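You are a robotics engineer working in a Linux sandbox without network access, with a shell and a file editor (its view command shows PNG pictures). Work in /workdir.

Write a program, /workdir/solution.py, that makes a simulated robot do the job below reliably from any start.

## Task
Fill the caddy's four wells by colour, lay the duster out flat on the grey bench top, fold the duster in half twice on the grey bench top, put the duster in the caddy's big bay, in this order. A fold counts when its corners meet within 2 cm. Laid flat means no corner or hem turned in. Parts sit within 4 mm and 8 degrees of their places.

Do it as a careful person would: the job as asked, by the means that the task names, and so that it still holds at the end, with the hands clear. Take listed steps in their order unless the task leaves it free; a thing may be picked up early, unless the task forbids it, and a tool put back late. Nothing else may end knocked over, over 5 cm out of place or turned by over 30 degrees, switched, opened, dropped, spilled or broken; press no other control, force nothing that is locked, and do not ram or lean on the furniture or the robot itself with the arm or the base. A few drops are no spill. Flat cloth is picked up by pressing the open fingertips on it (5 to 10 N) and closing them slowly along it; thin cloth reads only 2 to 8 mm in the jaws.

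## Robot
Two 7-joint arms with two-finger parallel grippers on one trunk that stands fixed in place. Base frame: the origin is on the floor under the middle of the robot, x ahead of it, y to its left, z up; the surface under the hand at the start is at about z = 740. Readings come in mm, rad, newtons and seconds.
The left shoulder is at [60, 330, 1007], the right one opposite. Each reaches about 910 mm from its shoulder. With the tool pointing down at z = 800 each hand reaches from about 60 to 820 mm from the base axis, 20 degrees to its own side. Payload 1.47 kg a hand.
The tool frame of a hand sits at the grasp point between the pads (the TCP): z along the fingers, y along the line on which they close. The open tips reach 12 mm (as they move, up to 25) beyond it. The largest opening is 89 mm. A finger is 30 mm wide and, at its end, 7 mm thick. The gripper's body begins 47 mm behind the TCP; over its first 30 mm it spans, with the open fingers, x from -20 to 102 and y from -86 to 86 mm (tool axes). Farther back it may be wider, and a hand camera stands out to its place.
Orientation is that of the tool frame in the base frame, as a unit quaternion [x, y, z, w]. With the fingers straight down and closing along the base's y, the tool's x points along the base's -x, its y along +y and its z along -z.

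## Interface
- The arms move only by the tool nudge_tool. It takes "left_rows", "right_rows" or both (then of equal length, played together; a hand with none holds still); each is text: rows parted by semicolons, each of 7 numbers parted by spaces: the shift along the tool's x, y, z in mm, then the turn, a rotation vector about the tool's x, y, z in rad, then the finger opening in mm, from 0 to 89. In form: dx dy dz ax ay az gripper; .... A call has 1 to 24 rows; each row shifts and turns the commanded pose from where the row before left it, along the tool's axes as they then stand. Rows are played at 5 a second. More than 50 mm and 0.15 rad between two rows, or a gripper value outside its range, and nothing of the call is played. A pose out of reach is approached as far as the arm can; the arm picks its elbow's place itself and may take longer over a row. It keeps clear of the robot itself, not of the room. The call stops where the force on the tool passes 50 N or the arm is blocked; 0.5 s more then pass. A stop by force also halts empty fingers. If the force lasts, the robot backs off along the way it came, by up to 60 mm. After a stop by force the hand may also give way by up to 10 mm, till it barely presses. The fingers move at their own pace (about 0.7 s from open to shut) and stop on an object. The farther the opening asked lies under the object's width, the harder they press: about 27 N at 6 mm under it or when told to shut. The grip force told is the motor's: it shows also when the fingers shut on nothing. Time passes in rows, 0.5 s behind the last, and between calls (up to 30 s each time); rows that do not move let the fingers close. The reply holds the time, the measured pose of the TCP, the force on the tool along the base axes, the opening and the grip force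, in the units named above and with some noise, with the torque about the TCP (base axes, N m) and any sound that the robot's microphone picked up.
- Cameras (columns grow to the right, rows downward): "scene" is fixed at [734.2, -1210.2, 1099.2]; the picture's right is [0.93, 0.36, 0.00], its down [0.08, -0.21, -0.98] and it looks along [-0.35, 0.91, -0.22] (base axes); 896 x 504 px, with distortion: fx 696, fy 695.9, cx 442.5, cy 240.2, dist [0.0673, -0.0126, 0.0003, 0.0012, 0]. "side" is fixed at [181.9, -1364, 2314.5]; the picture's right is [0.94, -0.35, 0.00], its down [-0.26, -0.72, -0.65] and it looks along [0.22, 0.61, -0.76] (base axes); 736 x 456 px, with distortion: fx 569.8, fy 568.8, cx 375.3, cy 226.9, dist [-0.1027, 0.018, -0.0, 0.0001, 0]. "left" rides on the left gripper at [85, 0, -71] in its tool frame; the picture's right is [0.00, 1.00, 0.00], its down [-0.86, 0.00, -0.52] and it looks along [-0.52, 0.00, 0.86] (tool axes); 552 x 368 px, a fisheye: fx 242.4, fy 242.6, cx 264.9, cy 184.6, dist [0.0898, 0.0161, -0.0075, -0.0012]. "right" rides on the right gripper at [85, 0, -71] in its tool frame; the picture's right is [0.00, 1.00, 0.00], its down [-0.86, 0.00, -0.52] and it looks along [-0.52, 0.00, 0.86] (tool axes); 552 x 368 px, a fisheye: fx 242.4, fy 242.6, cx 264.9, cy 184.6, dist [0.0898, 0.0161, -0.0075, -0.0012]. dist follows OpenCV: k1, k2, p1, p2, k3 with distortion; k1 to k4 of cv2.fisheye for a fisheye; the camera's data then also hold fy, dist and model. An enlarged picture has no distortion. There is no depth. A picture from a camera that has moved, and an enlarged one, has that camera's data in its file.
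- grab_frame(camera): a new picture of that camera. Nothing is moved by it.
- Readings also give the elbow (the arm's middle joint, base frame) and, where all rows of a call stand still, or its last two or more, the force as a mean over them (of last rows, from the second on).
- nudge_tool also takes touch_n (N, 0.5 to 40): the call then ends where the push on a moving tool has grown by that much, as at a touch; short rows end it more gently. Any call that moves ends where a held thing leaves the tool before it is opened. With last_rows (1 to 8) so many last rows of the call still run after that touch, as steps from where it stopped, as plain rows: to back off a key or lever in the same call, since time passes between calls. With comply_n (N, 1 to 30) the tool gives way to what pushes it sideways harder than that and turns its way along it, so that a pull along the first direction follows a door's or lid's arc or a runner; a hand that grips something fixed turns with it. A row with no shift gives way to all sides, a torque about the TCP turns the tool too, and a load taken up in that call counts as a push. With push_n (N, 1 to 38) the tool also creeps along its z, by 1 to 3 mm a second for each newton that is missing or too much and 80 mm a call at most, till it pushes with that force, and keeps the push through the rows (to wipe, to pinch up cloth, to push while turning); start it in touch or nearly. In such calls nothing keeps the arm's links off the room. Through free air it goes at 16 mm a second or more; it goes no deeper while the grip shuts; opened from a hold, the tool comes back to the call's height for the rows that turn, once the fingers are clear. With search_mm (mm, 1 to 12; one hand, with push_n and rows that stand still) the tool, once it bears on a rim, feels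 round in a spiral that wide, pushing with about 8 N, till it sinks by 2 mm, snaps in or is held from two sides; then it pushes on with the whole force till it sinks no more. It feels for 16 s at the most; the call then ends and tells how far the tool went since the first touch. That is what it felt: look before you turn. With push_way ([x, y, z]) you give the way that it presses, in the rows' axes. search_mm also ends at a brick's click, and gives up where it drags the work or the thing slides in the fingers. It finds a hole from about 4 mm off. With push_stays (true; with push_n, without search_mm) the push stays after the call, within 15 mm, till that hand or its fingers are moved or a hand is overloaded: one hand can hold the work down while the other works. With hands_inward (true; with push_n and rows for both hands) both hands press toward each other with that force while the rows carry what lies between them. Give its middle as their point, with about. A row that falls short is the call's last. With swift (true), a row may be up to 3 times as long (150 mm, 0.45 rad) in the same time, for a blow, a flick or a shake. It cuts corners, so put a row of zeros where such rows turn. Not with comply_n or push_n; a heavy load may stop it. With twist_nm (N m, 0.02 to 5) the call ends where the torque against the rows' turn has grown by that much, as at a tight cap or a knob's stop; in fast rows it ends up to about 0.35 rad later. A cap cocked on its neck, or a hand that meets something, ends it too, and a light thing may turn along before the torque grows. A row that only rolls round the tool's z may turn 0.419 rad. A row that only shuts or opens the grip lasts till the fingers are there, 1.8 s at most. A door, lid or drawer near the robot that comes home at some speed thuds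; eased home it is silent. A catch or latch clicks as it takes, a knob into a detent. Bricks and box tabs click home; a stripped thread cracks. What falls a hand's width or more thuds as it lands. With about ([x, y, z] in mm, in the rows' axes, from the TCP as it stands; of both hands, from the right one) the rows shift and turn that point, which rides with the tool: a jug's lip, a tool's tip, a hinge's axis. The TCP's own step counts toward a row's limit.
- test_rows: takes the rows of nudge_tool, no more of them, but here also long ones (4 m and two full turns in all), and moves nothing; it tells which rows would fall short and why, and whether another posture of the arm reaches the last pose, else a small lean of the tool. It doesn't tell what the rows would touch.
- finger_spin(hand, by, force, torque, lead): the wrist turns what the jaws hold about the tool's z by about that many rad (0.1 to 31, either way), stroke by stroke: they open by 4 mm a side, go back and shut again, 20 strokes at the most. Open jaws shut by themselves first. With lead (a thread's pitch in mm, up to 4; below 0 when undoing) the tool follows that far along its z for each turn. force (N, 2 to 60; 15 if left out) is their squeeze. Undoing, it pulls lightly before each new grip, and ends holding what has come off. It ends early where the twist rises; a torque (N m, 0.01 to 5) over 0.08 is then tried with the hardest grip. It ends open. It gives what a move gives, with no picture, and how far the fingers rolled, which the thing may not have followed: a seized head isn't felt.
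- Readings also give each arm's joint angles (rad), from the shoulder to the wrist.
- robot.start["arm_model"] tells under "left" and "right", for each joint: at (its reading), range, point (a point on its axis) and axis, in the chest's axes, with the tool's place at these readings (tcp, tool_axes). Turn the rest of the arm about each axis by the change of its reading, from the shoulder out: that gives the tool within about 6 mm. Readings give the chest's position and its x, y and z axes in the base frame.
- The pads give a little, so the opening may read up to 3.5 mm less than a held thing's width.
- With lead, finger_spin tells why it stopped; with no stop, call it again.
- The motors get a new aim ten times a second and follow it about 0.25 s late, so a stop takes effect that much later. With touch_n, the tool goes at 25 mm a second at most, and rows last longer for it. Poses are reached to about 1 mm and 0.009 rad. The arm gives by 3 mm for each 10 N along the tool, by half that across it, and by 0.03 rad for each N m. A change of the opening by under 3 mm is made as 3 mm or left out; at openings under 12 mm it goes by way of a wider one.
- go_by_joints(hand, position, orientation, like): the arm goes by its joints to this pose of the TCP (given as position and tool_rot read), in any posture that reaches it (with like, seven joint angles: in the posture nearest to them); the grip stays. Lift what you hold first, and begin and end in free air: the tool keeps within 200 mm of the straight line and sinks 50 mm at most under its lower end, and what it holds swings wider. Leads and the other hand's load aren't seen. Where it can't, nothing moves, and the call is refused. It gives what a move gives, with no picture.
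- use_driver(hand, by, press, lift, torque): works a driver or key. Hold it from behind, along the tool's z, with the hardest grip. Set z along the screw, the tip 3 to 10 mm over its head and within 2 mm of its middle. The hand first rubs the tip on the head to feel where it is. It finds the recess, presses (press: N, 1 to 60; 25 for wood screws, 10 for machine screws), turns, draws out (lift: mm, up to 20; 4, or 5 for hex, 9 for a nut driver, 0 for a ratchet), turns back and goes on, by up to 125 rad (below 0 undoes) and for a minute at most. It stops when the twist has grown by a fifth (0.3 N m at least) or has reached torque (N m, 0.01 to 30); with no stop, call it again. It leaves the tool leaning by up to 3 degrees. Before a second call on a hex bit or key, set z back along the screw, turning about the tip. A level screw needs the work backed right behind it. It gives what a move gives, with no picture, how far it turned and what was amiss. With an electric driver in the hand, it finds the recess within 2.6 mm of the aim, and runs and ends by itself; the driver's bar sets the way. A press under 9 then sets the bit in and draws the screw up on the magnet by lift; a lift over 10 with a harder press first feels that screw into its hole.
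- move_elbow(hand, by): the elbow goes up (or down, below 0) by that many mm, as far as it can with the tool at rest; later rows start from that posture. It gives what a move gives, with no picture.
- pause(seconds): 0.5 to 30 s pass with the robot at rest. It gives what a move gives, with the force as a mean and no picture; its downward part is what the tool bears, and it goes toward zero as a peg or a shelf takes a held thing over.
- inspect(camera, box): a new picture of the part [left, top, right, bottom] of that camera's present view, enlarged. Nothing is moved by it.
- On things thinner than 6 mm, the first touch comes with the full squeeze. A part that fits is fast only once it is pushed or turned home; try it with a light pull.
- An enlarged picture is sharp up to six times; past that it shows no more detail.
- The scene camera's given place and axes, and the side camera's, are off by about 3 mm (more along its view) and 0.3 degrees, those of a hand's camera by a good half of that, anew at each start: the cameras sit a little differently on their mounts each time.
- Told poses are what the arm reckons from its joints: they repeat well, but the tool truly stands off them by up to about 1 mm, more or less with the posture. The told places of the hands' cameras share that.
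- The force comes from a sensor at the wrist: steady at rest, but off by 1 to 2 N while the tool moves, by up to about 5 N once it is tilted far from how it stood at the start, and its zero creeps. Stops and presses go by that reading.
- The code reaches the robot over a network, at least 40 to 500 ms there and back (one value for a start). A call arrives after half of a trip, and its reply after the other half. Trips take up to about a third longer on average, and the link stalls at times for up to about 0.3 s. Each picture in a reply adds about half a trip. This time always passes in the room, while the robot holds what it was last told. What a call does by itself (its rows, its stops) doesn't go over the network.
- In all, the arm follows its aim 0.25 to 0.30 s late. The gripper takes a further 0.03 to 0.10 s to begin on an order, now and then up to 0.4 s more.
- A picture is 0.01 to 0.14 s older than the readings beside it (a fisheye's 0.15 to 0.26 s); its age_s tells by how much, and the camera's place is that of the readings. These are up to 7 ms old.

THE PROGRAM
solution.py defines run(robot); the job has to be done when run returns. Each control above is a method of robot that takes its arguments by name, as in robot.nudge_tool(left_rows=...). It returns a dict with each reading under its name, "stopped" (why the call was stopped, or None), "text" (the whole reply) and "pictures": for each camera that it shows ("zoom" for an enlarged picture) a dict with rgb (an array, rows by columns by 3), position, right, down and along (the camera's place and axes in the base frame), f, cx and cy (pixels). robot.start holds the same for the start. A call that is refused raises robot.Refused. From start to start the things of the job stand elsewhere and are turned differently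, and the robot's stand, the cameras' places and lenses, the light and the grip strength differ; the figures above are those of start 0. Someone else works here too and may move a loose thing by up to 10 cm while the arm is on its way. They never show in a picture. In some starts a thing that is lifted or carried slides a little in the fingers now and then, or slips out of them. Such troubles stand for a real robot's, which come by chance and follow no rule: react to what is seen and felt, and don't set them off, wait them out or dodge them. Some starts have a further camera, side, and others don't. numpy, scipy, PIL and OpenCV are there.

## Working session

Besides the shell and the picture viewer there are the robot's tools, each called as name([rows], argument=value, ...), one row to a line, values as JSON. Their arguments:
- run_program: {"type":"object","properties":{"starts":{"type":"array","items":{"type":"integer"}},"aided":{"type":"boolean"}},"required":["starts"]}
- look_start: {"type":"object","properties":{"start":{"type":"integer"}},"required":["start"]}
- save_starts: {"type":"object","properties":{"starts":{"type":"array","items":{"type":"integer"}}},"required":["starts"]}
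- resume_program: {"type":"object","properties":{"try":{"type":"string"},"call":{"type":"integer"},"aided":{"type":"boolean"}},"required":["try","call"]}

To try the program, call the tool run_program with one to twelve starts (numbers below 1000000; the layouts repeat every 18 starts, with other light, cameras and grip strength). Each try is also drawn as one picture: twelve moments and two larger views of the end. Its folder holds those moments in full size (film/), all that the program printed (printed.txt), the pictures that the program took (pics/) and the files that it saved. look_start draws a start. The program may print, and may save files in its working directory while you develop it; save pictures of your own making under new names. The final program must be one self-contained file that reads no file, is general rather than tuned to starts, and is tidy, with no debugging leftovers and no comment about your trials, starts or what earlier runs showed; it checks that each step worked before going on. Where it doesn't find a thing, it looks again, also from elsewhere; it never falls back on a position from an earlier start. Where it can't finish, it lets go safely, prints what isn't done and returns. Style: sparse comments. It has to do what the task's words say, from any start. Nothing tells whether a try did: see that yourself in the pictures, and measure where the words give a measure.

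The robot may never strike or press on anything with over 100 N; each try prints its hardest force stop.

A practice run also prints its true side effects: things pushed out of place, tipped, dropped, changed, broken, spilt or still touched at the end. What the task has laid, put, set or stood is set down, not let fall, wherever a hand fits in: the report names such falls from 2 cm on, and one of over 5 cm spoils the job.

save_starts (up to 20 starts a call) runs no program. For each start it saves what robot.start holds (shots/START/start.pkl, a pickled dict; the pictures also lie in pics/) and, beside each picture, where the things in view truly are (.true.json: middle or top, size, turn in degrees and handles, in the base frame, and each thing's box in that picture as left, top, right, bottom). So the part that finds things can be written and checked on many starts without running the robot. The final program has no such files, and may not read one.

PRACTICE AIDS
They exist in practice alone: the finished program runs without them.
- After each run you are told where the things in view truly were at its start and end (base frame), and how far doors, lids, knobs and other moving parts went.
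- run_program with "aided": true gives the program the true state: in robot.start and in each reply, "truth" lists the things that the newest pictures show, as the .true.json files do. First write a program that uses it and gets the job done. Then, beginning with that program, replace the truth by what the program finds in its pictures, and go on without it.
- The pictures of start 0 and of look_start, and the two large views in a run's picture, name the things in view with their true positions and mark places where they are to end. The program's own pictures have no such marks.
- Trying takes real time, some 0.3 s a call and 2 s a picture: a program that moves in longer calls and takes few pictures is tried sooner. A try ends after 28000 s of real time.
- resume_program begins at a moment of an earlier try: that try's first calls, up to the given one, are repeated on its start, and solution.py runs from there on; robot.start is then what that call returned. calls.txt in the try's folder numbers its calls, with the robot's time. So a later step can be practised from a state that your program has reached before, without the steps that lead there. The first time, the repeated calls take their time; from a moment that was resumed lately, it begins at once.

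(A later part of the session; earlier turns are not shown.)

View /workdir/v/m_left0.png

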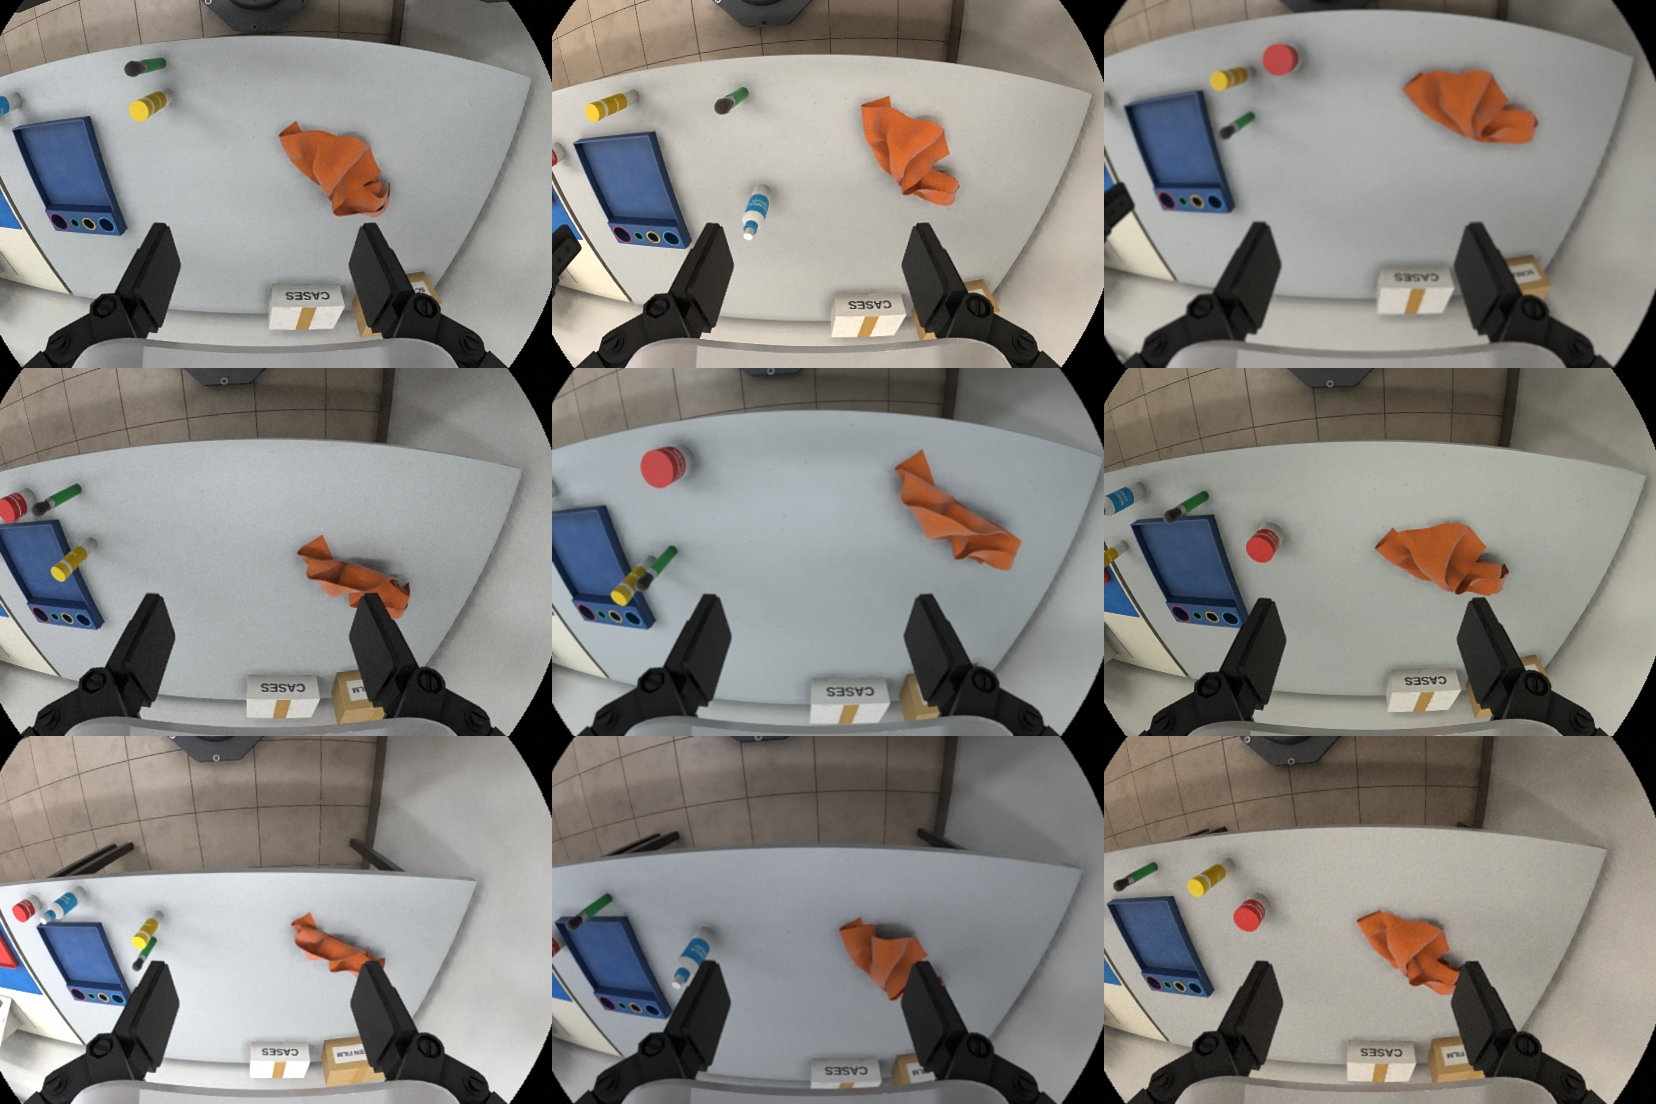

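View /workdir/v/m_right1.png

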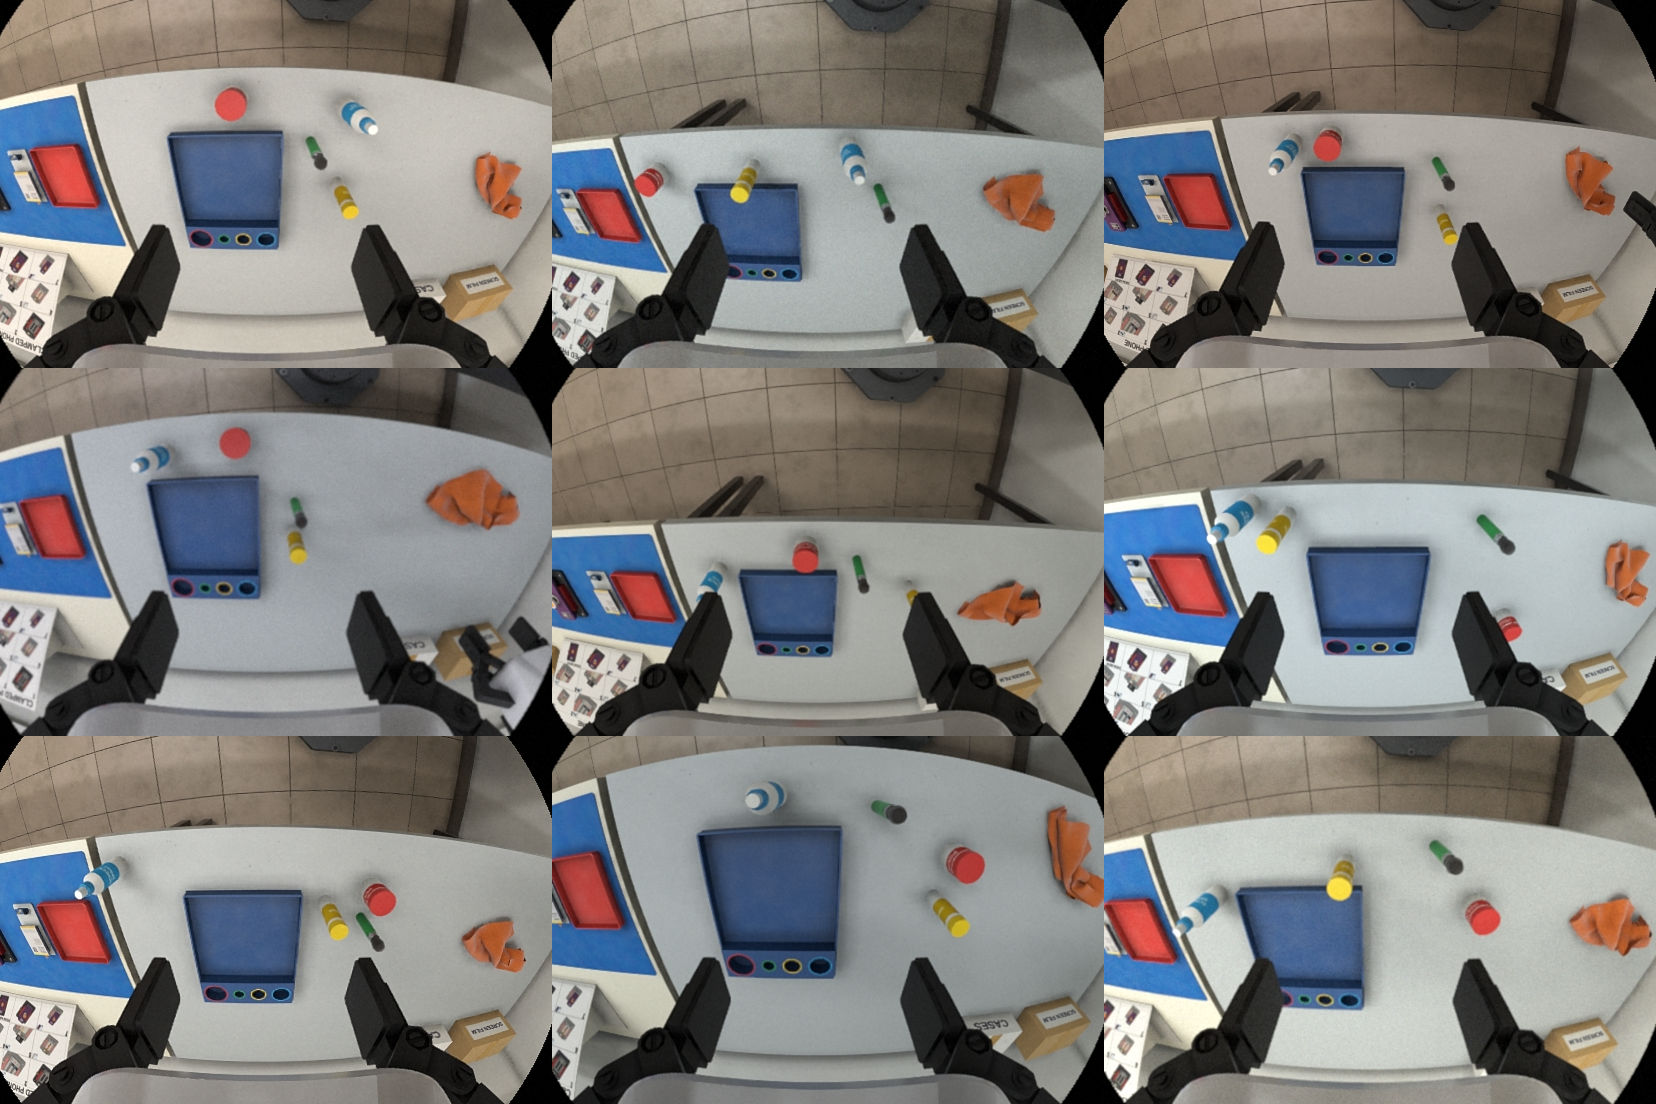

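View /workdir/v/m_scene1.png

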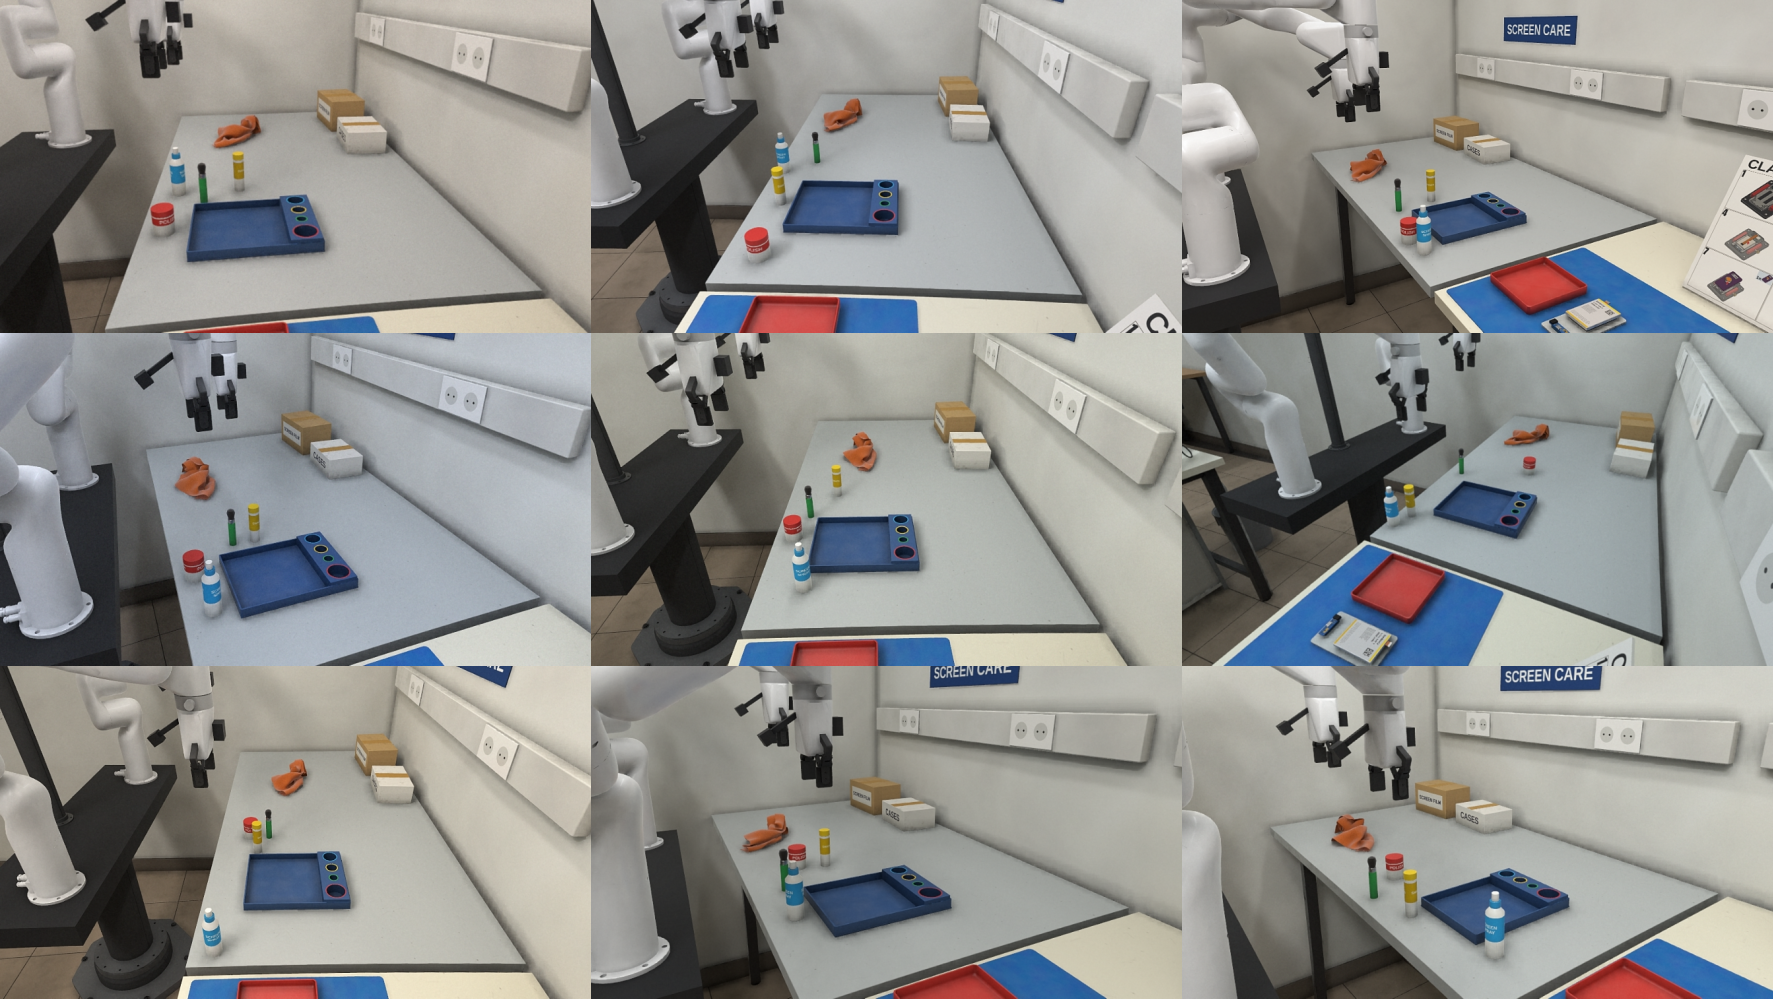

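```bash
cd /workdir; cat > solution.py <<'E'
import time, os, numpy as np
from scipy.spatial.transform import Rotation as Rot
def run(robot):
    print(os.getcwd(), os.listdir('.'), [a for a in dir(robot) if not a.startswith('_')])
    t=time.time()
    r=robot.nudge_tool(left_rows='0 0 0 0 0 0 89')
    print(time.time()-t, r['text'], list(r), type(r['pictures']), list(r['pictures']))
    t=time.time()
    def R(yaw,tilt):
        return Rot.from_euler('z',yaw,degrees=True)*Rot.from_euler('y',-tilt,degrees=True)*Rot.from_euler('x',180,degrees=True)
    try:
        r=robot.go_by_joints(hand='left',position=[500,184,1000],orientation=list(R(0,31).as_quat()))
        print(time.time()-t, r['text'])
    except robot.Refused as e: print('refused',e)
    t=time.time()
    r=robot.grab_frame(camera='left')
    print(time.time()-t, r['text'], list(r), r.get('truth'))
    t=time.time()
    r=robot.inspect(camera='left',box=[165,110,385,260])
    p=r['pictures']['zoom']
    print(time.time()-t, r['text'], {k:(v if k!='rgb' else v.shape) for k,v in p.items()})
    t=time.time()
    r=robot.inspect(camera='scene',box=[500,200,650,300])
    p=r['pictures']['zoom']
    print(time.time()-t, r['text'], {k:(v if k!='rgb' else v.shape) for k,v in p.items()})
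    t=time.time()
    r=robot.test_rows(left_rows='0 0 500 0 0 0 89')
    print(time.time()-t, r)
    t=time.time()
    r=robot.nudge_tool(left_rows=';'.join(['0 0 2 0 0 0 89']*24))
    print(time.time()-t, r['text'])
    t=time.time()
    r=robot.inspect(camera='left',box=[0,0,552,368])
    p=r['pictures']['zoom']
    print(time.time()-t, r['text'], {k:(v if k!='rgb' else v.shape) for k,v in p.items()})
E
```

```text
(no output)
```

run_program(starts=[0], aided=true)

```text
start 0: the program ran to its end; ended at 11 s after 8 calls; force stops 0; side effects: none; picture: runs/002_start0/film.png
truly, at the start (base frame, mm): screen spray middle [337.0, -456.0, 800.0], turned 122.0 degrees; swab tube middle [368.0, -121.0, 789.0], turned -180.0 degrees; dust brush middle [317.0, -123.0, 790.0], turned -99.0 degrees; polish jar middle [344.0, -540.0, 768.0], turned 64.0 degrees; duster middle [518.0, 184.0, 758.0], its own corners [[518.0, 269.0, 756.0], [561.0, 202.0, 741.0], [414.0, 86.0, 741.0], [501.0, 249.0, 751.0]], 25% lying open; grey bench top top [635.0, -30.0, 740.0], turned -90.0 degrees; caddy's big bay top [488.0, -375.0, 744.0], turned -90.0 degrees; cleaning caddy middle [520.0, -375.0, 755.0], turned -90.0 degrees; scrap tray middle [475.0, -748.0, 752.0], turned 0.0 degrees
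truly, at the end (base frame, mm): screen spray middle [337.0, -456.0, 800.0], turned 122.0 degrees; swab tube middle [368.0, -121.0, 789.0], turned -180.0 degrees; dust brush middle [317.0, -123.0, 790.0], turned -99.0 degrees; polish jar middle [344.0, -540.0, 768.0], turned 64.0 degrees; duster middle [518.0, 184.0, 758.0], its own corners [[518.0, 269.0, 756.0], [561.0, 202.0, 741.0], [414.0, 86.0, 741.0], [501.0, 249.0, 751.0]], 25% lying open; grey bench top top [635.0, -30.0, 740.0], turned -90.0 degrees; caddy's big bay top [488.0, -375.0, 744.0], turned -90.0 degrees; cleaning caddy middle [520.0, -375.0, 755.0], turned -90.0 degrees; scrap tray middle [475.0, -748.0, 752.0], turned 0.0 degrees; phone case carton middle [895.0, 140.0, 775.0], turned -93.0 degrees; screen film carton middle [885.0, 390.0, 795.0], turned -86.0 degrees
is in reach': '', 'truth': [{'name': 'screen spray', 'centre': [337.0, -456.0, 800.0], 'size': [34.0, 34.0, 120.0], 'yaw': 122.0, 'tilt': 0, 'foot_top_z': [740.0, 860.0]}, {'name': 'swab tube', 'centre': [368.0, -121.0, 789.0], 'size': [27.0, 27.0, 98.0], 'yaw': -180.0, 'tilt': 0, 'foot_top_z': [740.0, 838.0]}, {'name': 'dust brush', 'centre': [317.0, -123.0, 790.0], 'size': [20.0, 20.0, 100.0], 'yaw': -99.0, 'tilt': 0, 'foot_top_z': [740.0, 840.0]}, {'name': 'polish jar', 'centre': [344.0, -540.0, 768.0], 'size': [45.0, 45.0, 57.0], 'yaw': 64.0, 'tilt': 0, 'foot_top_z': [740.0, 797.0]}, {'name': 'duster', 'centre': [518.0, 184.0, 758.0], 'corners': [[579.0, 229.0, 774.0], [544.0, 277.0, 747.0], [414.0, 86.0, 741.0], [437.0, 58.0, 752.0]], 'top_z': 799.0, 'own_corners': [[518.0, 269.0, 756.0], [561.0, 202.0, 741.0], [414.0, 86.0, 741.0], [501.0, 249.0, 751.0]], 'lies_open': 0.25}, {'name': 'grey bench top', 'top': [635.0, -30.0, 740.0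], 'size': [1180.0, 680.0], 'yaw': -90.0}, {'name': "caddy's big bay", 'top': [488.0, -375.0, 744.0], 'size': [194.0, 191.0], 'yaw': -90.0}, {'name': 'cleaning caddy', 'centre': [520.0, -375.0, 755.0], 'size': [200.0, 260.0, 30.0], 'yaw': -90.0, 'tilt': 0, 'foot_top_z': [740.0, 770.0]}, {'name': 'scrap tray', 'centre': [475.0, -748.0, 752.0], 'size': [150.0, 140.0, 20.0], 'yaw': 0.0, 'tilt': 0, 'foot_top_z': [742.0, 762.0]}], 'pictures': {}}
4.64597225189209 time: 10.4
left_position: [524.6, 183.9, 959.3]
left_tool_rot: [0.964, 0.0, 0.266, 0.001]
left_contact_force: [0.4, 0.0, 0.1]
left_moment: [-0.01, 0.06, -0.01]
left_width: 88.8
left_grip_force: 0.0
left_joint angles: [-1.021, -0.81, 1.302, 2.409, 1.065, 0.661, -0.377]
left_elbow: [-2.8, 131.1, 1219.0]
right_position: [469.0, -436.4, 996.2]
right_tool_rot: [0.0, 1.0, 0.0, 0.0]
right_contact_force: [-0.2, 0.0, 0.0]
right_moment: [-0.01, -0.02, 0.0]
right_width: 88.8
right_grip_force: 0.0
right_joint angles: [-1.293, -0.312, 0.937, 2.136, 0.269, 1.206, 2.663]
right_elbow: [84.1, -260.0, 1295.0]
left joints allow a turn about the tool's z of: [3.665, -3.491]
chest position: [0.1, -0.2, 1006.9]
chest axes: [[1.0, 0.0, 0.0], [0.0, 1.0, 0.0], [0.0, 0.0, 1.0]]
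2.079160690307617 0.53 times; it has an f, cx and cy of its own {'position': array([ 561.7,  184.3, 1063. ]), 'right': array([ 1.0e-04, -1.0e+00,  2.6e-03]), 'down': array([-1.0e+00, -1.0e-04,  3.2e-03]), 'along': array([-0.0032, -0.0026, -1.    ]), 'f': 128.7, 'cx': 275.8, 'cy': 275.8, 'age_s': 0.179, 'rgb': (552, 552, 3)}
```

```bash
cd /workdir; ls -R runs/002_start0 | head -50; cat runs/002_start0/calls.txt; cut -c1-600 runs/002_start0/printed.txt | grep -v -e '^right_' -e '^chest' | head -80
```

```text
runs/002_start0:
calls.txt
film
film.png
pics
printed.txt
solution.py

runs/002_start0/film:
00_0s.png
01_0s.png
02_0s.png
03_10s.png
04_10s.png
05_10s.png
06_10s.png
07_10s.png
08_10s.png
09_11s.png
10_11s.png
11_11s.png

runs/002_start0/pics:
000_left.json
000_left.png
000_right.json
000_right.png
000_scene.json
000_scene.png
000_side.json
000_side.png
003_left.json
003_left.png
004_zoom.json
004_zoom.png
005_zoom.json
005_zoom.png
009_zoom.json
009_zoom.png
1 0.9 s nudge_tool
2 4.1 s go_by_joints
3 4.3 s grab_frame
4 4.5 s inspect
5 4.7 s inspect
6 5.0 s test_rows
7 10.4 s nudge_tool
8 10.7 s inspect
/workdir/runs/002_start0 ['.link', 'solution.py', 'printed.txt', 'pics'] ['Refused', 'start']
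1.0032086372375488 time: 0.9
left_position: [389.8, 35.7, 1048.7]
left_tool_rot: [0.0, 1.0, 0.0, 0.0]
left_contact_force: [-0.2, 0.0, -0.2]
left_mean force: [0.0, -0.01, -0.02]
left_moment: [0.01, -0.03, -0.01]
left_width: 88.8
left_grip_force: 0.1
left_joint angles: [0.71, -0.127, 0.017, 1.946, 0.002, 1.323, -2.416]
left_elbow: [71.0, 319.8, 1304.1]
left joints allow a turn about the tool's z of: [0.524, -5.411]
4.08837366104126 time: 4.1
left_position: [500.2, 183.8, 999.5]
left_tool_rot: [0.964, 0.001, 0.267, -0.002]
left_contact_force: [0.2, -0.1, 0.2]
left_moment: [0.0, 0.04, 0.0]
left_width: 88.8
left_grip_force: 0.1
left_joint angles: [-0.899, -0.901, 1.126, 2.424, 0.983, 0.799, -0.319]
left_elbow: [-36.9, 132.0, 1206.9]
1.8471345901489258 taken ['stopped', 'text', 'taken', 'truth', 'pictures'] [{'name': 'screen spray', 'centre': [337.0, -456.0, 800.0], 'size': [34.0, 34.0, 120.0], 'yaw': 122.0, 'tilt': 0, 'foot_top_z': [740.0, 860.0]}, {'name': 'swab tube', 'centre': [368.0, -121.0, 789.0], 'size': [27.0, 27.0, 98.0], 'yaw': -180.0, 'tilt': 0, 'foot_top_z': [740.0, 838.0]}, {'name': 'dust brush', 'centre': [317.0, -123.0, 790.0], 'size': [20.0, 20.0, 100.0], 'yaw': -99.0, 'tilt': 0, 'foot_top_z': [740.0, 840.0]}, {'name': 'polish jar', 'centre': [344.0, -540.0, 768.0], 'size': [45.0, 45.0, 57.0], 'yaw': 64.0,
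1.5544734001159668 2.32 times; it has an f, cx and cy of its own {'position': array([ 537.6,  184.4, 1103.7]), 'right': array([ 6.0e-04, -1.0e+00,  2.3e-03]), 'down': array([-1.0e+00, -6.0e-04,  3.4e-03]), 'along': array([-0.0034, -0.0023, -1.    ]), 'f': 562.9, 'cx': 247.8, 'cy': 274.9, 'age_s': 0.154, 'rgb': (552, 552, 3)}
1.2920358180999756 5.06 times; it has an f, cx and cy of its own {'position': array([  734.2, -1210.2,  1099.2]), 'right': array([0.9346, 0.3557, 0.    ]), 'down': array([ 0.0788, -0.207 , -0.9752]), 'along': array([-0.3469,  0.9114, -0.2215]), 'f': 3523.2, 'cx': -219.1, 'cy': 203.3, 'age_s': 0.036, 'rgb': (506, 896, 3)}
0.3507871627807617 {'stopped': None, 'text': 'every row is in reach', 'every row is in reach': '', 'truth': [{'name': 'screen spray', 'centre': [337.0, -456.0, 800.0], 'size': [34.0, 34.0, 120.0], 'yaw': 122.0, 'tilt': 0, 'foot_top_z': [740.0, 860.0]}, {'name': 'swab tube', 'centre': [368.0, -121.0, 789.0], 'size': [27.0, 27.0, 98.0], 'yaw': -180.0, 'tilt': 0, 'foot_top_z': [740.0, 838.0]}, {'name': 'dust brush', 'centre': [317.0, -123.0, 790.0], 'size': [20.0, 20.0, 100.0], 'yaw': -99.0, 'tilt': 0, 'foot_top_z': [740.0, 840.0]}, {'name': 'polish jar', 'centre': [344.0, -540.0, 768.0], 'size':
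4.64597225189209 time: 10.4
left_position: [524.6, 183.9, 959.3]
left_tool_rot: [0.964, 0.0, 0.266, 0.001]
left_contact_force: [0.4, 0.0, 0.1]
left_moment: [-0.01, 0.06, -0.01]
left_width: 88.8
left_grip_force: 0.0
left_joint angles: [-1.021, -0.81, 1.302, 2.409, 1.065, 0.661, -0.377]
left_elbow: [-2.8, 131.1, 1219.0]
left joints allow a turn about the tool's z of: [3.665, -3.491]
2.079160690307617 0.53 times; it has an f, cx and cy of its own {'position': array([ 561.7,  184.3, 1063. ]), 'right': array([ 1.0e-04, -1.0e+00,  2.6e-03]), 'down': array([-1.0e+00, -1.0e-04,  3.2e-03]), 'along': array([-0.0032, -0.0026, -1.    ]), 'f': 128.7, 'cx': 275.8, 'cy': 275.8, 'age_s': 0.179, 'rgb': (552, 552, 3)}
```

```bash
cd /workdir; python3 -c "
import cv2,numpy as np
a=[cv2.imread('runs/002_start0/pics/'+n+'.png') for n in ('003_left','004_zoom','005_zoom','009_zoom')]
c=np.zeros((1104,1448,3),np.uint8)
c[:368,:552]=a[0];c[552:,:552]=a[1];c[:506,552:]=a[2];c[552:,552:1104]=a[3]
cv2.imwrite('v/a.png',c)"
```

```text
(no output)
```

View /workdir/v/a.png

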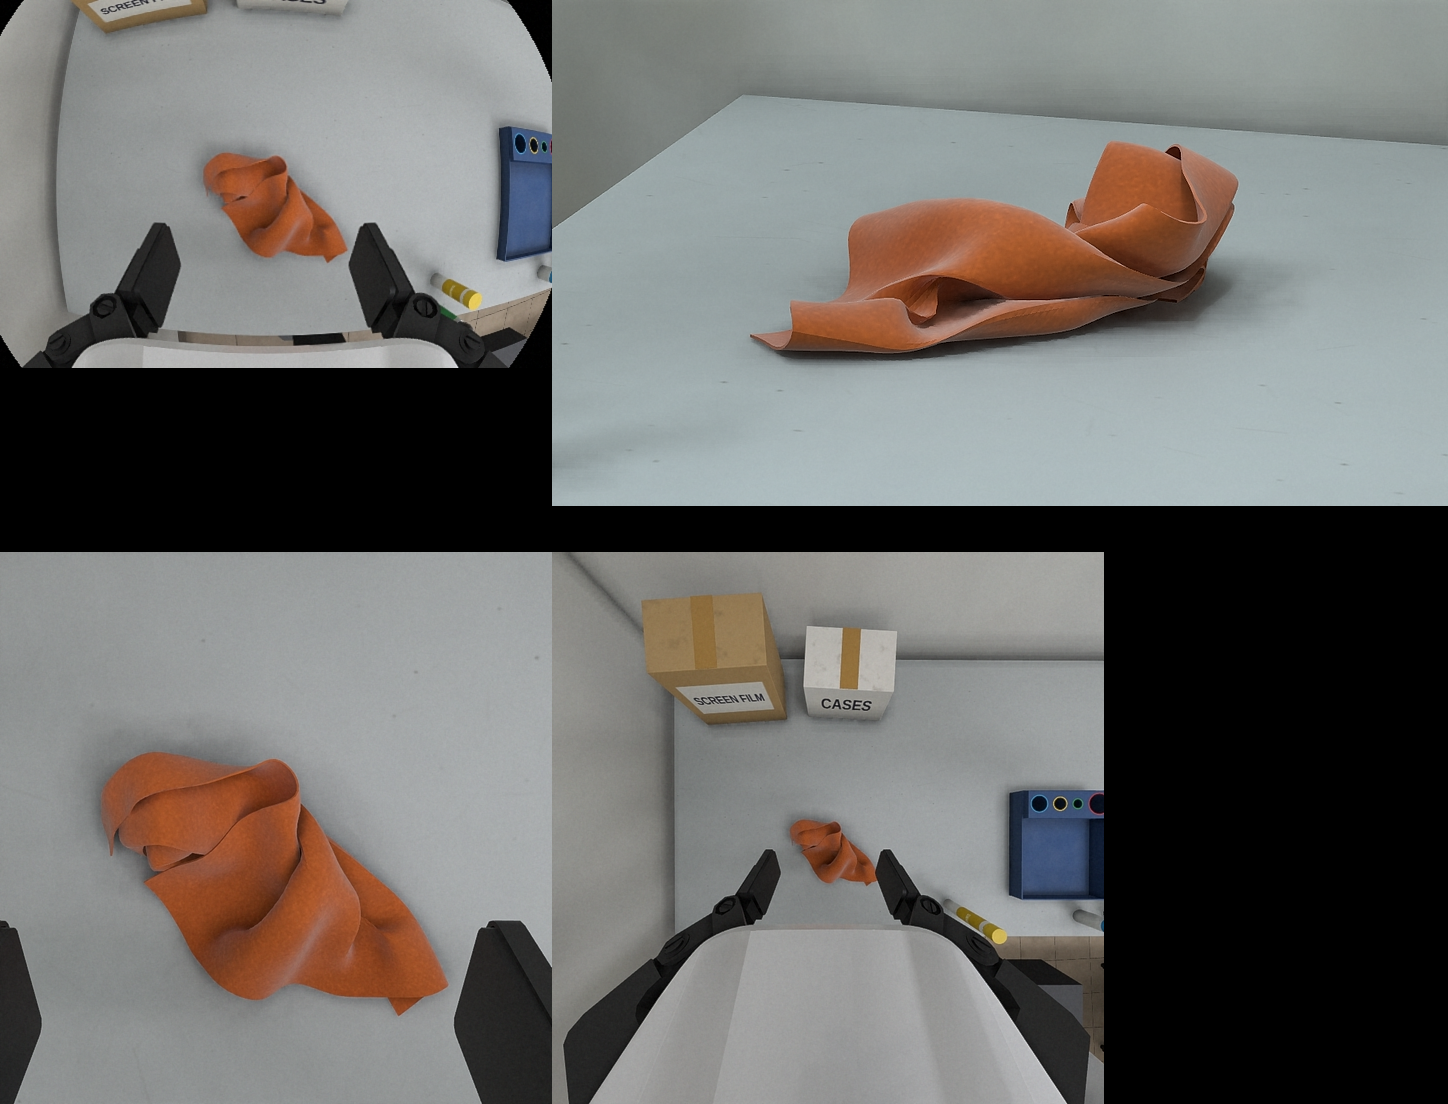

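```bash
mkdir -p /workdir/dev && cd /workdir/dev && cat > base.py <<'E'
import math
import time
import numpy as np
import cv2
from scipy.spatial.transform import Rotation as Rot

HANDS = ('left', 'right')


def vec(*a):
    return np.array(a, float)


def unit(v):
    v = np.asarray(v, float)
    return v / (np.linalg.norm(v) + 1e-12)


def tool(yaw=0.0, tilt=0.0, roll=0.0):
    """Fingers down, leaning by tilt toward the heading yaw, rolled about their own axis (degrees)."""
    return Rot.from_euler('ZYXZ'[:3], [yaw, -tilt, 180], degrees=True).as_matrix() @ Rot.from_euler('z', roll, degrees=True).as_matrix()


class Bot:
    def __init__(self, robot):
        self.r = robot
        self.last = robot.start
        self.truth = {}
        self.grip = {}
        self.note(robot.start)
        if 'left_position' not in robot.start:
            self.note(robot.pause(seconds=0.5))
        for h in HANDS:
            w = self.last[h + '_width']
            self.grip[h] = 0 if self.last[h + '_grip_force'] > 5 else min(89, round(w))

    def note(self, r):
        if 'left_position' in r:
            self.last = r
        for t in r.get('truth', []):
            self.truth[t['name']] = t
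        return r

    def pose(self, h):
        return np.array(self.last[h + '_position'], float), Rot.from_quat(self.last[h + '_tool_rot']).as_matrix()

    def rows(self, h, path):
        p, R = self.pose(h)
        out = []
        for q, Q, g in path:
            out.append(' '.join('%.2f' % v for v in R.T @ (q - p)) + ' ' + ' '.join('%.4f' % v for v in Rot.from_matrix(R.T @ Q).as_rotvec()) + ' %.1f' % g)
            p, R = q, Q
        return ';'.join(out)

    def play(self, paths, **kw):
        n = len(next(iter(paths.values())))
        for i in range(0, n, 24):
            r = self.note(self.r.nudge_tool(**{h + '_rows': self.rows(h, p[i:i + 24]) for h, p in paths.items()}, **kw))
            for h, p in paths.items():
                self.grip[h] = p[i:i + 24][-1][2]
            if r['stopped']:
                print('stopped:', r['stopped'])
                break
        return r

    def go(self, step=35.0, turn=0.13, **kw):
        legs = {h: kw.pop(h) for h in HANDS if h in kw}
        legs = {h: (l if isinstance(l, list) else [l]) for h, l in legs.items()}
        cur = {h: self.pose(h) + (self.grip[h],) for h in legs}
        paths = {h: [] for h in legs}
        for k in range(len(next(iter(legs.values())))):
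            nxt, n = {}, 1
            for h in legs:
                w = tuple(legs[h][k]) + (None, None)
                nxt[h] = tuple(c if v is None else v for v, c in zip(w[:3], cur[h]))
                nxt[h] = (np.array(nxt[h][0], float),) + nxt[h][1:]
                n = max(n, math.ceil(np.linalg.norm(nxt[h][0] - cur[h][0]) / step),
                        math.ceil(Rot.from_matrix(cur[h][1].T @ nxt[h][1]).magnitude() / turn))
            for h in legs:
                rv = Rot.from_matrix(cur[h][1].T @ nxt[h][1]).as_rotvec()
                for i in range(1, n + 1):
                    paths[h].append((cur[h][0] + (nxt[h][0] - cur[h][0]) * i / n, cur[h][1] @ Rot.from_rotvec(rv * i / n).as_matrix(), nxt[h][2]))
            cur = nxt
        return self.play(paths, **kw)

    def joints(self, h, p, R, like=None):
        kw = {} if like is None else {'like': [float(v) for v in like]}
        return self.note(self.r.go_by_joints(hand=h, position=[float(v) for v in p], orientation=[float(v) for v in Rot.from_matrix(R).as_quat()], **kw))

    def pic(self, cam):
        return self.note(self.r.grab_frame(camera=cam))['pictures'][cam]

    def zoom(self, cam, box):
        return self.note(self.r.inspect(camera=cam, box=[int(round(v)) for v in box]))['pictures']['zoom']

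    def show(self, h, tag=''):
        l = self.last
        print(tag, 't', l['time'], h, l[h + '_position'], 'F', l[h + '_contact_force'], 'w', l[h + '_width'], 'g', l[h + '_grip_force'], 'q', l[h + '_joint angles'], 'wall %.0f' % (time.time() - T0))

    def cloth(self, tag=''):
        d = self.truth.get('duster')
        if d:
            print(tag, 'cloth', d['own_corners'], d['lies_open'], d['top_z'])


def project(c, P):
    P = np.atleast_2d(np.asarray(P, float)) - c['position']
    x, y, z = P @ c['right'], P @ c['down'], P @ c['along']
    model = c.get('model')
    if model == 'fisheye':
        r = np.hypot(x, y) + 1e-9
        t = np.arctan2(r, z)
        k = c['dist']
        s = t * (1 + k[0] * t ** 2 + k[1] * t ** 4 + k[2] * t ** 6 + k[3] * t ** 8) / r
        u, v = x * s, y * s
    else:
        z = np.maximum(z, 1e-6)
        u, v = x / z, y / z
        if model == 'radial':
            k1, k2, p1, p2, k3 = c['dist']
            r2 = np.minimum(u * u + v * v, 1.5)
            s = 1 + k1 * r2 + k2 * r2 ** 2 + k3 * r2 ** 3
            u, v = u * s + 2 * p1 * u * v + p2 * (r2 + 2 * u * u), v * s + p1 * (r2 + 2 * v * v) + 2 * p2 * u * v
    return np.stack([c['f'] * u + c['cx'], c.get('fy', c['f']) * v + c['cy']], 1)


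def box_at(c, P, size):
    u = project(c, P)[0]
    s = c['f'] * size / np.linalg.norm(np.asarray(P) - c['position']) / 2
    return [u[0] - s, u[1] - s, u[0] + s, u[1] + s]


T0 = time.time()
E
cat > mk.sh <<'E'
#!/bin/bash
cd /workdir/dev; cat "$@" > /workdir/solution.py; python3 -m py_compile /workdir/solution.py && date
E
chmod +x mk.sh
cat > mont.py <<'E'
import sys,glob,cv2,numpy as np,os
# usage: mont.py out cols cell files...
out,cols,cell=sys.argv[1],int(sys.argv[2]),int(sys.argv[3])
fs=sys.argv[4:]
ims=[]
for f in fs:
    a=cv2.imread(f); s=cell/a.shape[1]
    a=cv2.resize(a,None,fx=s,fy=s,interpolation=cv2.INTER_AREA if s<1 else cv2.INTER_CUBIC)[:,:cell]
    p=f.split('/')
    cv2.putText(a,os.path.basename(f)[:-4] if len(set(os.path.dirname(x) for x in fs))==1 else p[-3 if p[-2] in('pics','film') else -2][:12]+'/'+p[-1][:-4],(3,14),0,0.45,(0,255,255),1)
    ims.append(a)
rows=[]
for i in range(0,len(ims),cols):
    r=ims[i:i+cols]; h=max(a.shape[0] for a in r)
    c=np.zeros((h,cols*cell,3),np.uint8)
    for j,a in enumerate(r): c[:a.shape[0],j*cell:j*cell+a.shape[1]]=a
    rows.append(c)
cv2.imwrite(out,np.vstack(rows))
E
cat > e1.py <<'E'
def run(robot):
    b = Bot(robot)
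    sc = robot.start['pictures']['scene']
    c = vec(*b.truth['duster']['own_corners'][2]); m = vec(*b.truth['duster']['centre'])
    d = unit((m - c)[:2]); a = math.degrees(math.atan2(d[1], d[0]))
    p = vec(*(c[:2] + 25 * d), 800)
    R = tool(a)
    b.joints('left', p + vec(0, 0, 120), R); b.show('left')
    b.joints('right', vec(500, -300, 1000), tool(0, 20)); b.show('right')
    b.go(left=(vec(p[0], p[1], 775), R, 40)); b.show('left')
    b.zoom('scene', box_at(sc, [p[0], p[1], 760], 200))
    b.go(left=(vec(p[0], p[1], 745), R, 40), step=4, touch_n=5); b.show('left', 'touch')
    b.zoom('scene', box_at(sc, [p[0], p[1], 760], 200))
    r = b.note(robot.nudge_tool(left_rows=';'.join('0 0 0 0 0 0 %d' % g for g in (40, 40, 40, 36, 32, 28, 24, 20, 16, 12, 8, 4, 0, 0)), push_n=7)); b.grip['left'] = 0; b.show('left', 'pinch')
    print(r['text'])
    b.zoom('scene', box_at(sc, [p[0], p[1], 760], 200))
    b.zoom('left', [185, 170, 345, 290])
    b.go(left=(vec(p[0], p[1], 850),), step=20); b.show('left', 'lift')
    b.zoom('scene', box_at(sc, [p[0], p[1], 800], 300)); b.cloth()
    b.go(left=(vec(p[0] + 50, p[1] + 50, 1180),), step=30); b.show('left', 'lift')
    b.note(robot.pause(seconds=1)); b.show('left'); print(b.last['text'])
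    b.pic('scene'); b.cloth()
    b.pic('side'); b.pic('left')
E
./mk.sh base.py e1.py
```

```text
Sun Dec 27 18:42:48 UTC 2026
```

run_program(starts=[0], aided=true)

```text
start 0: the program ran to its end; ended at 24 s after 16 calls; force stops 0; side effects: cd cloth is still touched; picture: runs/003_start0/film.png
truly, at the start (base frame, mm): screen spray middle [337.0, -456.0, 800.0], turned 122.0 degrees; swab tube middle [368.0, -121.0, 789.0], turned -180.0 degrees; dust brush middle [317.0, -123.0, 790.0], turned -99.0 degrees; polish jar middle [344.0, -540.0, 768.0], turned 64.0 degrees; duster middle [518.0, 184.0, 758.0], its own corners [[518.0, 269.0, 756.0], [561.0, 202.0, 741.0], [414.0, 86.0, 741.0], [501.0, 249.0, 751.0]], 25% lying open; grey bench top top [635.0, -30.0, 740.0], turned -90.0 degrees; caddy's big bay top [488.0, -375.0, 744.0], turned -90.0 degrees; cleaning caddy middle [520.0, -375.0, 755.0], turned -90.0 degrees; scrap tray middle [475.0, -748.0, 752.0], turned 0.0 degrees
truly, at the end (base frame, mm): screen spray middle [337.0, -456.0, 800.0], turned 122.0 degrees; swab tube middle [368.0, -121.0, 789.0], turned -180.0 degrees; dust brush middle [317.0, -123.0, 790.0], turned -99.0 degrees; polish jar middle [344.0, -540.0, 768.0], turned 64.0 degrees; duster middle [501.0, 180.0, 1025.0], its own corners [[511.0, 220.0, 855.0], [493.0, 161.0, 897.0], [446.0, 145.0, 1093.0], [469.0, 117.0, 1027.0]], 12% lying open; grey bench top top [635.0, -30.0, 740.0], turned -90.0 degrees; caddy's big bay top [488.0, -375.0, 744.0], turned -90.0 degrees; cleaning caddy middle [520.0, -375.0, 755.0], turned -90.0 degrees
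 t 12.0 left [433.0, 101.9, 766.5] F [-0.1, 0.3, 1.7] w 40.3 g 0.1 q [0.442, 0.265, 0.103, 2.377, -0.058, 0.494, 1.353] wall 20
pinch t 15.9 left [434.1, 101.5, 767.1] F [1.3, 0.0, 7.1] w 3.3 g 19.8 q [0.44, 0.265, 0.103, 2.375, -0.058, 0.492, 1.349] wall 35
time: 15.9
left_position: [434.1, 101.5, 767.1]
left_tool_rot: [0.929, 0.371, 0.004, 0.004]
left_contact_force: [1.3, 0.0, 7.1]
left_mean force: [0.76, -0.66, 6.62]
left_moment: [-0.08, -0.05, 0.01]
left_width: 3.3
left_grip_force: 19.8
left_joint angles: [0.44, 0.265, 0.103, 2.375, -0.058, 0.492, 1.349]
left_elbow: [173.0, 271.0, 1275.9]
right_position: [500.0, -299.8, 1000.0]
right_tool_rot: [0.985, 0.0, 0.175, -0.001]
right_contact_force: [-0.1, 0.1, 0.3]
right_mean force: [-0.08, 0.02, 0.19]
right_moment: [-0.01, 0.02, 0.01]
right_width: 88.8
right_grip_force: 0.1
right_joint angles: [0.829, -0.463, -0.684, 2.4, -0.473, 0.805, 0.428]
right_elbow: [21.1, -422.2, 1287.1]
left joints allow a turn about the tool's z of: [5.061, -2.443]
chest position: [-0.0, -0.2, 1006.9]
chest axes: [[1.0, 0.0, 0.0001], [0.0, 1.0, 0.0], [-0.0001, 0.0, 1.0]]
lift t 18.1 left [431.0, 103.6, 846.1] F [0.2, 0.1, 0.2] w 3.0 g 19.1 q [0.429, 0.066, 0.119, 2.344, -0.012, 0.728, 1.316] wall 48
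 cloth [[525.0, 268.0, 761.0], [558.0, 199.0, 741.0], [389.0, 91.0, 763.0], [458.0, 236.0, 741.0]] 0.21 840.0
lift t 21.4 left [483.3, 153.5, 1179.1] F [0.3, -0.2, -0.3] w 3.0 g 18.5 q [0.339, 0.007, 0.056, 1.419, 0.0, 1.716, 1.155] wall 65
 t 23.1 left [482.9, 153.2, 1179.5] F [0.0, 0.0, 0.0] w 3.0 g 19.0 q [0.34, 0.005, 0.056, 1.421, 0.0, 1.714, 1.155] wall 71
time: 23.1
left_position: [482.9, 153.2, 1179.5]
left_tool_rot: [0.929, 0.371, 0.001, 0.0]
left_contact_force: [0.0, 0.0, 0.0]
left_mean force: [0.09, -0.07, -0.17]
left_moment: [-0.01, -0.01, 0.0]
left_width: 3.0
left_grip_force: 19.0
left_joint angles: [0.34, 0.005, 0.056, 1.421, 0.0, 1.714, 1.155]
left_elbow: [110.2, 308.9, 1300.1]
right_position: [500.1, -299.7, 1000.0]
right_tool_rot: [0.985, 0.0, 0.175, -0.001]
right_contact_force: [0.0, -0.1, 0.0]
right_mean force: [0.02, -0.17, 0.04]
right_moment: [0.02, 0.02, 0.01]
right_width: 88.8
right_grip_force: 0.0
right_joint angles: [0.829, -0.463, -0.684, 2.4, -0.473, 0.805, 0.428]
right_elbow: [21.1, -422.2, 1287.1]
chest position: [0.1, -0.2, 1006.9]
chest axes: [[1.0, 0.0, 0.0], [0.0, 1.0, 0.0], [0.0, 0.0, 1.0]]
 cloth [[502.0, 216.0, 855.0], [493.0, 161.0, 897.0], [445.0, 144.0, 1093.0], [476.0, 123.0, 1023.0]] 0.12 1173.0
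```

```bash
cd /workdir; R=runs/003_start0; head -8 $R/printed.txt | cut -c1-220; python3 dev/mont.py v/a.png 3 600 $(ls $R/pics/*.png | grep -v 000_)
```

```text
 t 5.0 left [432.1, 103.7, 920.2] F [0.2, -0.2, 0.3] w 88.8 g 0.0 q [0.435, -0.056, 0.112, 2.244, 0.007, 0.955, 1.297] wall 5
 t 8.4 right [500.1, -299.6, 999.7] F [0.1, -0.1, 0.0] w 88.8 g 0.0 q [0.831, -0.463, -0.684, 2.4, -0.475, 0.805, 0.428] wall 9
 t 10.1 left [432.0, 102.2, 775.2] F [0.2, -0.4, 0.0] w 40.0 g 0.0 q [0.438, 0.243, 0.108, 2.375, -0.054, 0.525, 1.342] wall 12
stopped: stopped in row 5 (left hand): the force on the tool changed by as much as was asked; the commanded pose now lies on the row's line, as far along as the tool got
touch t 12.0 left [433.0, 101.9, 766.5] F [-0.1, 0.3, 1.7] w 40.3 g 0.1 q [0.442, 0.265, 0.103, 2.377, -0.058, 0.494, 1.353] wall 20
pinch t 15.9 left [434.1, 101.5, 767.1] F [1.3, 0.0, 7.1] w 3.3 g 19.8 q [0.44, 0.265, 0.103, 2.375, -0.058, 0.492, 1.349] wall 35
time: 15.9
left_position: [434.1, 101.5, 767.1]
```

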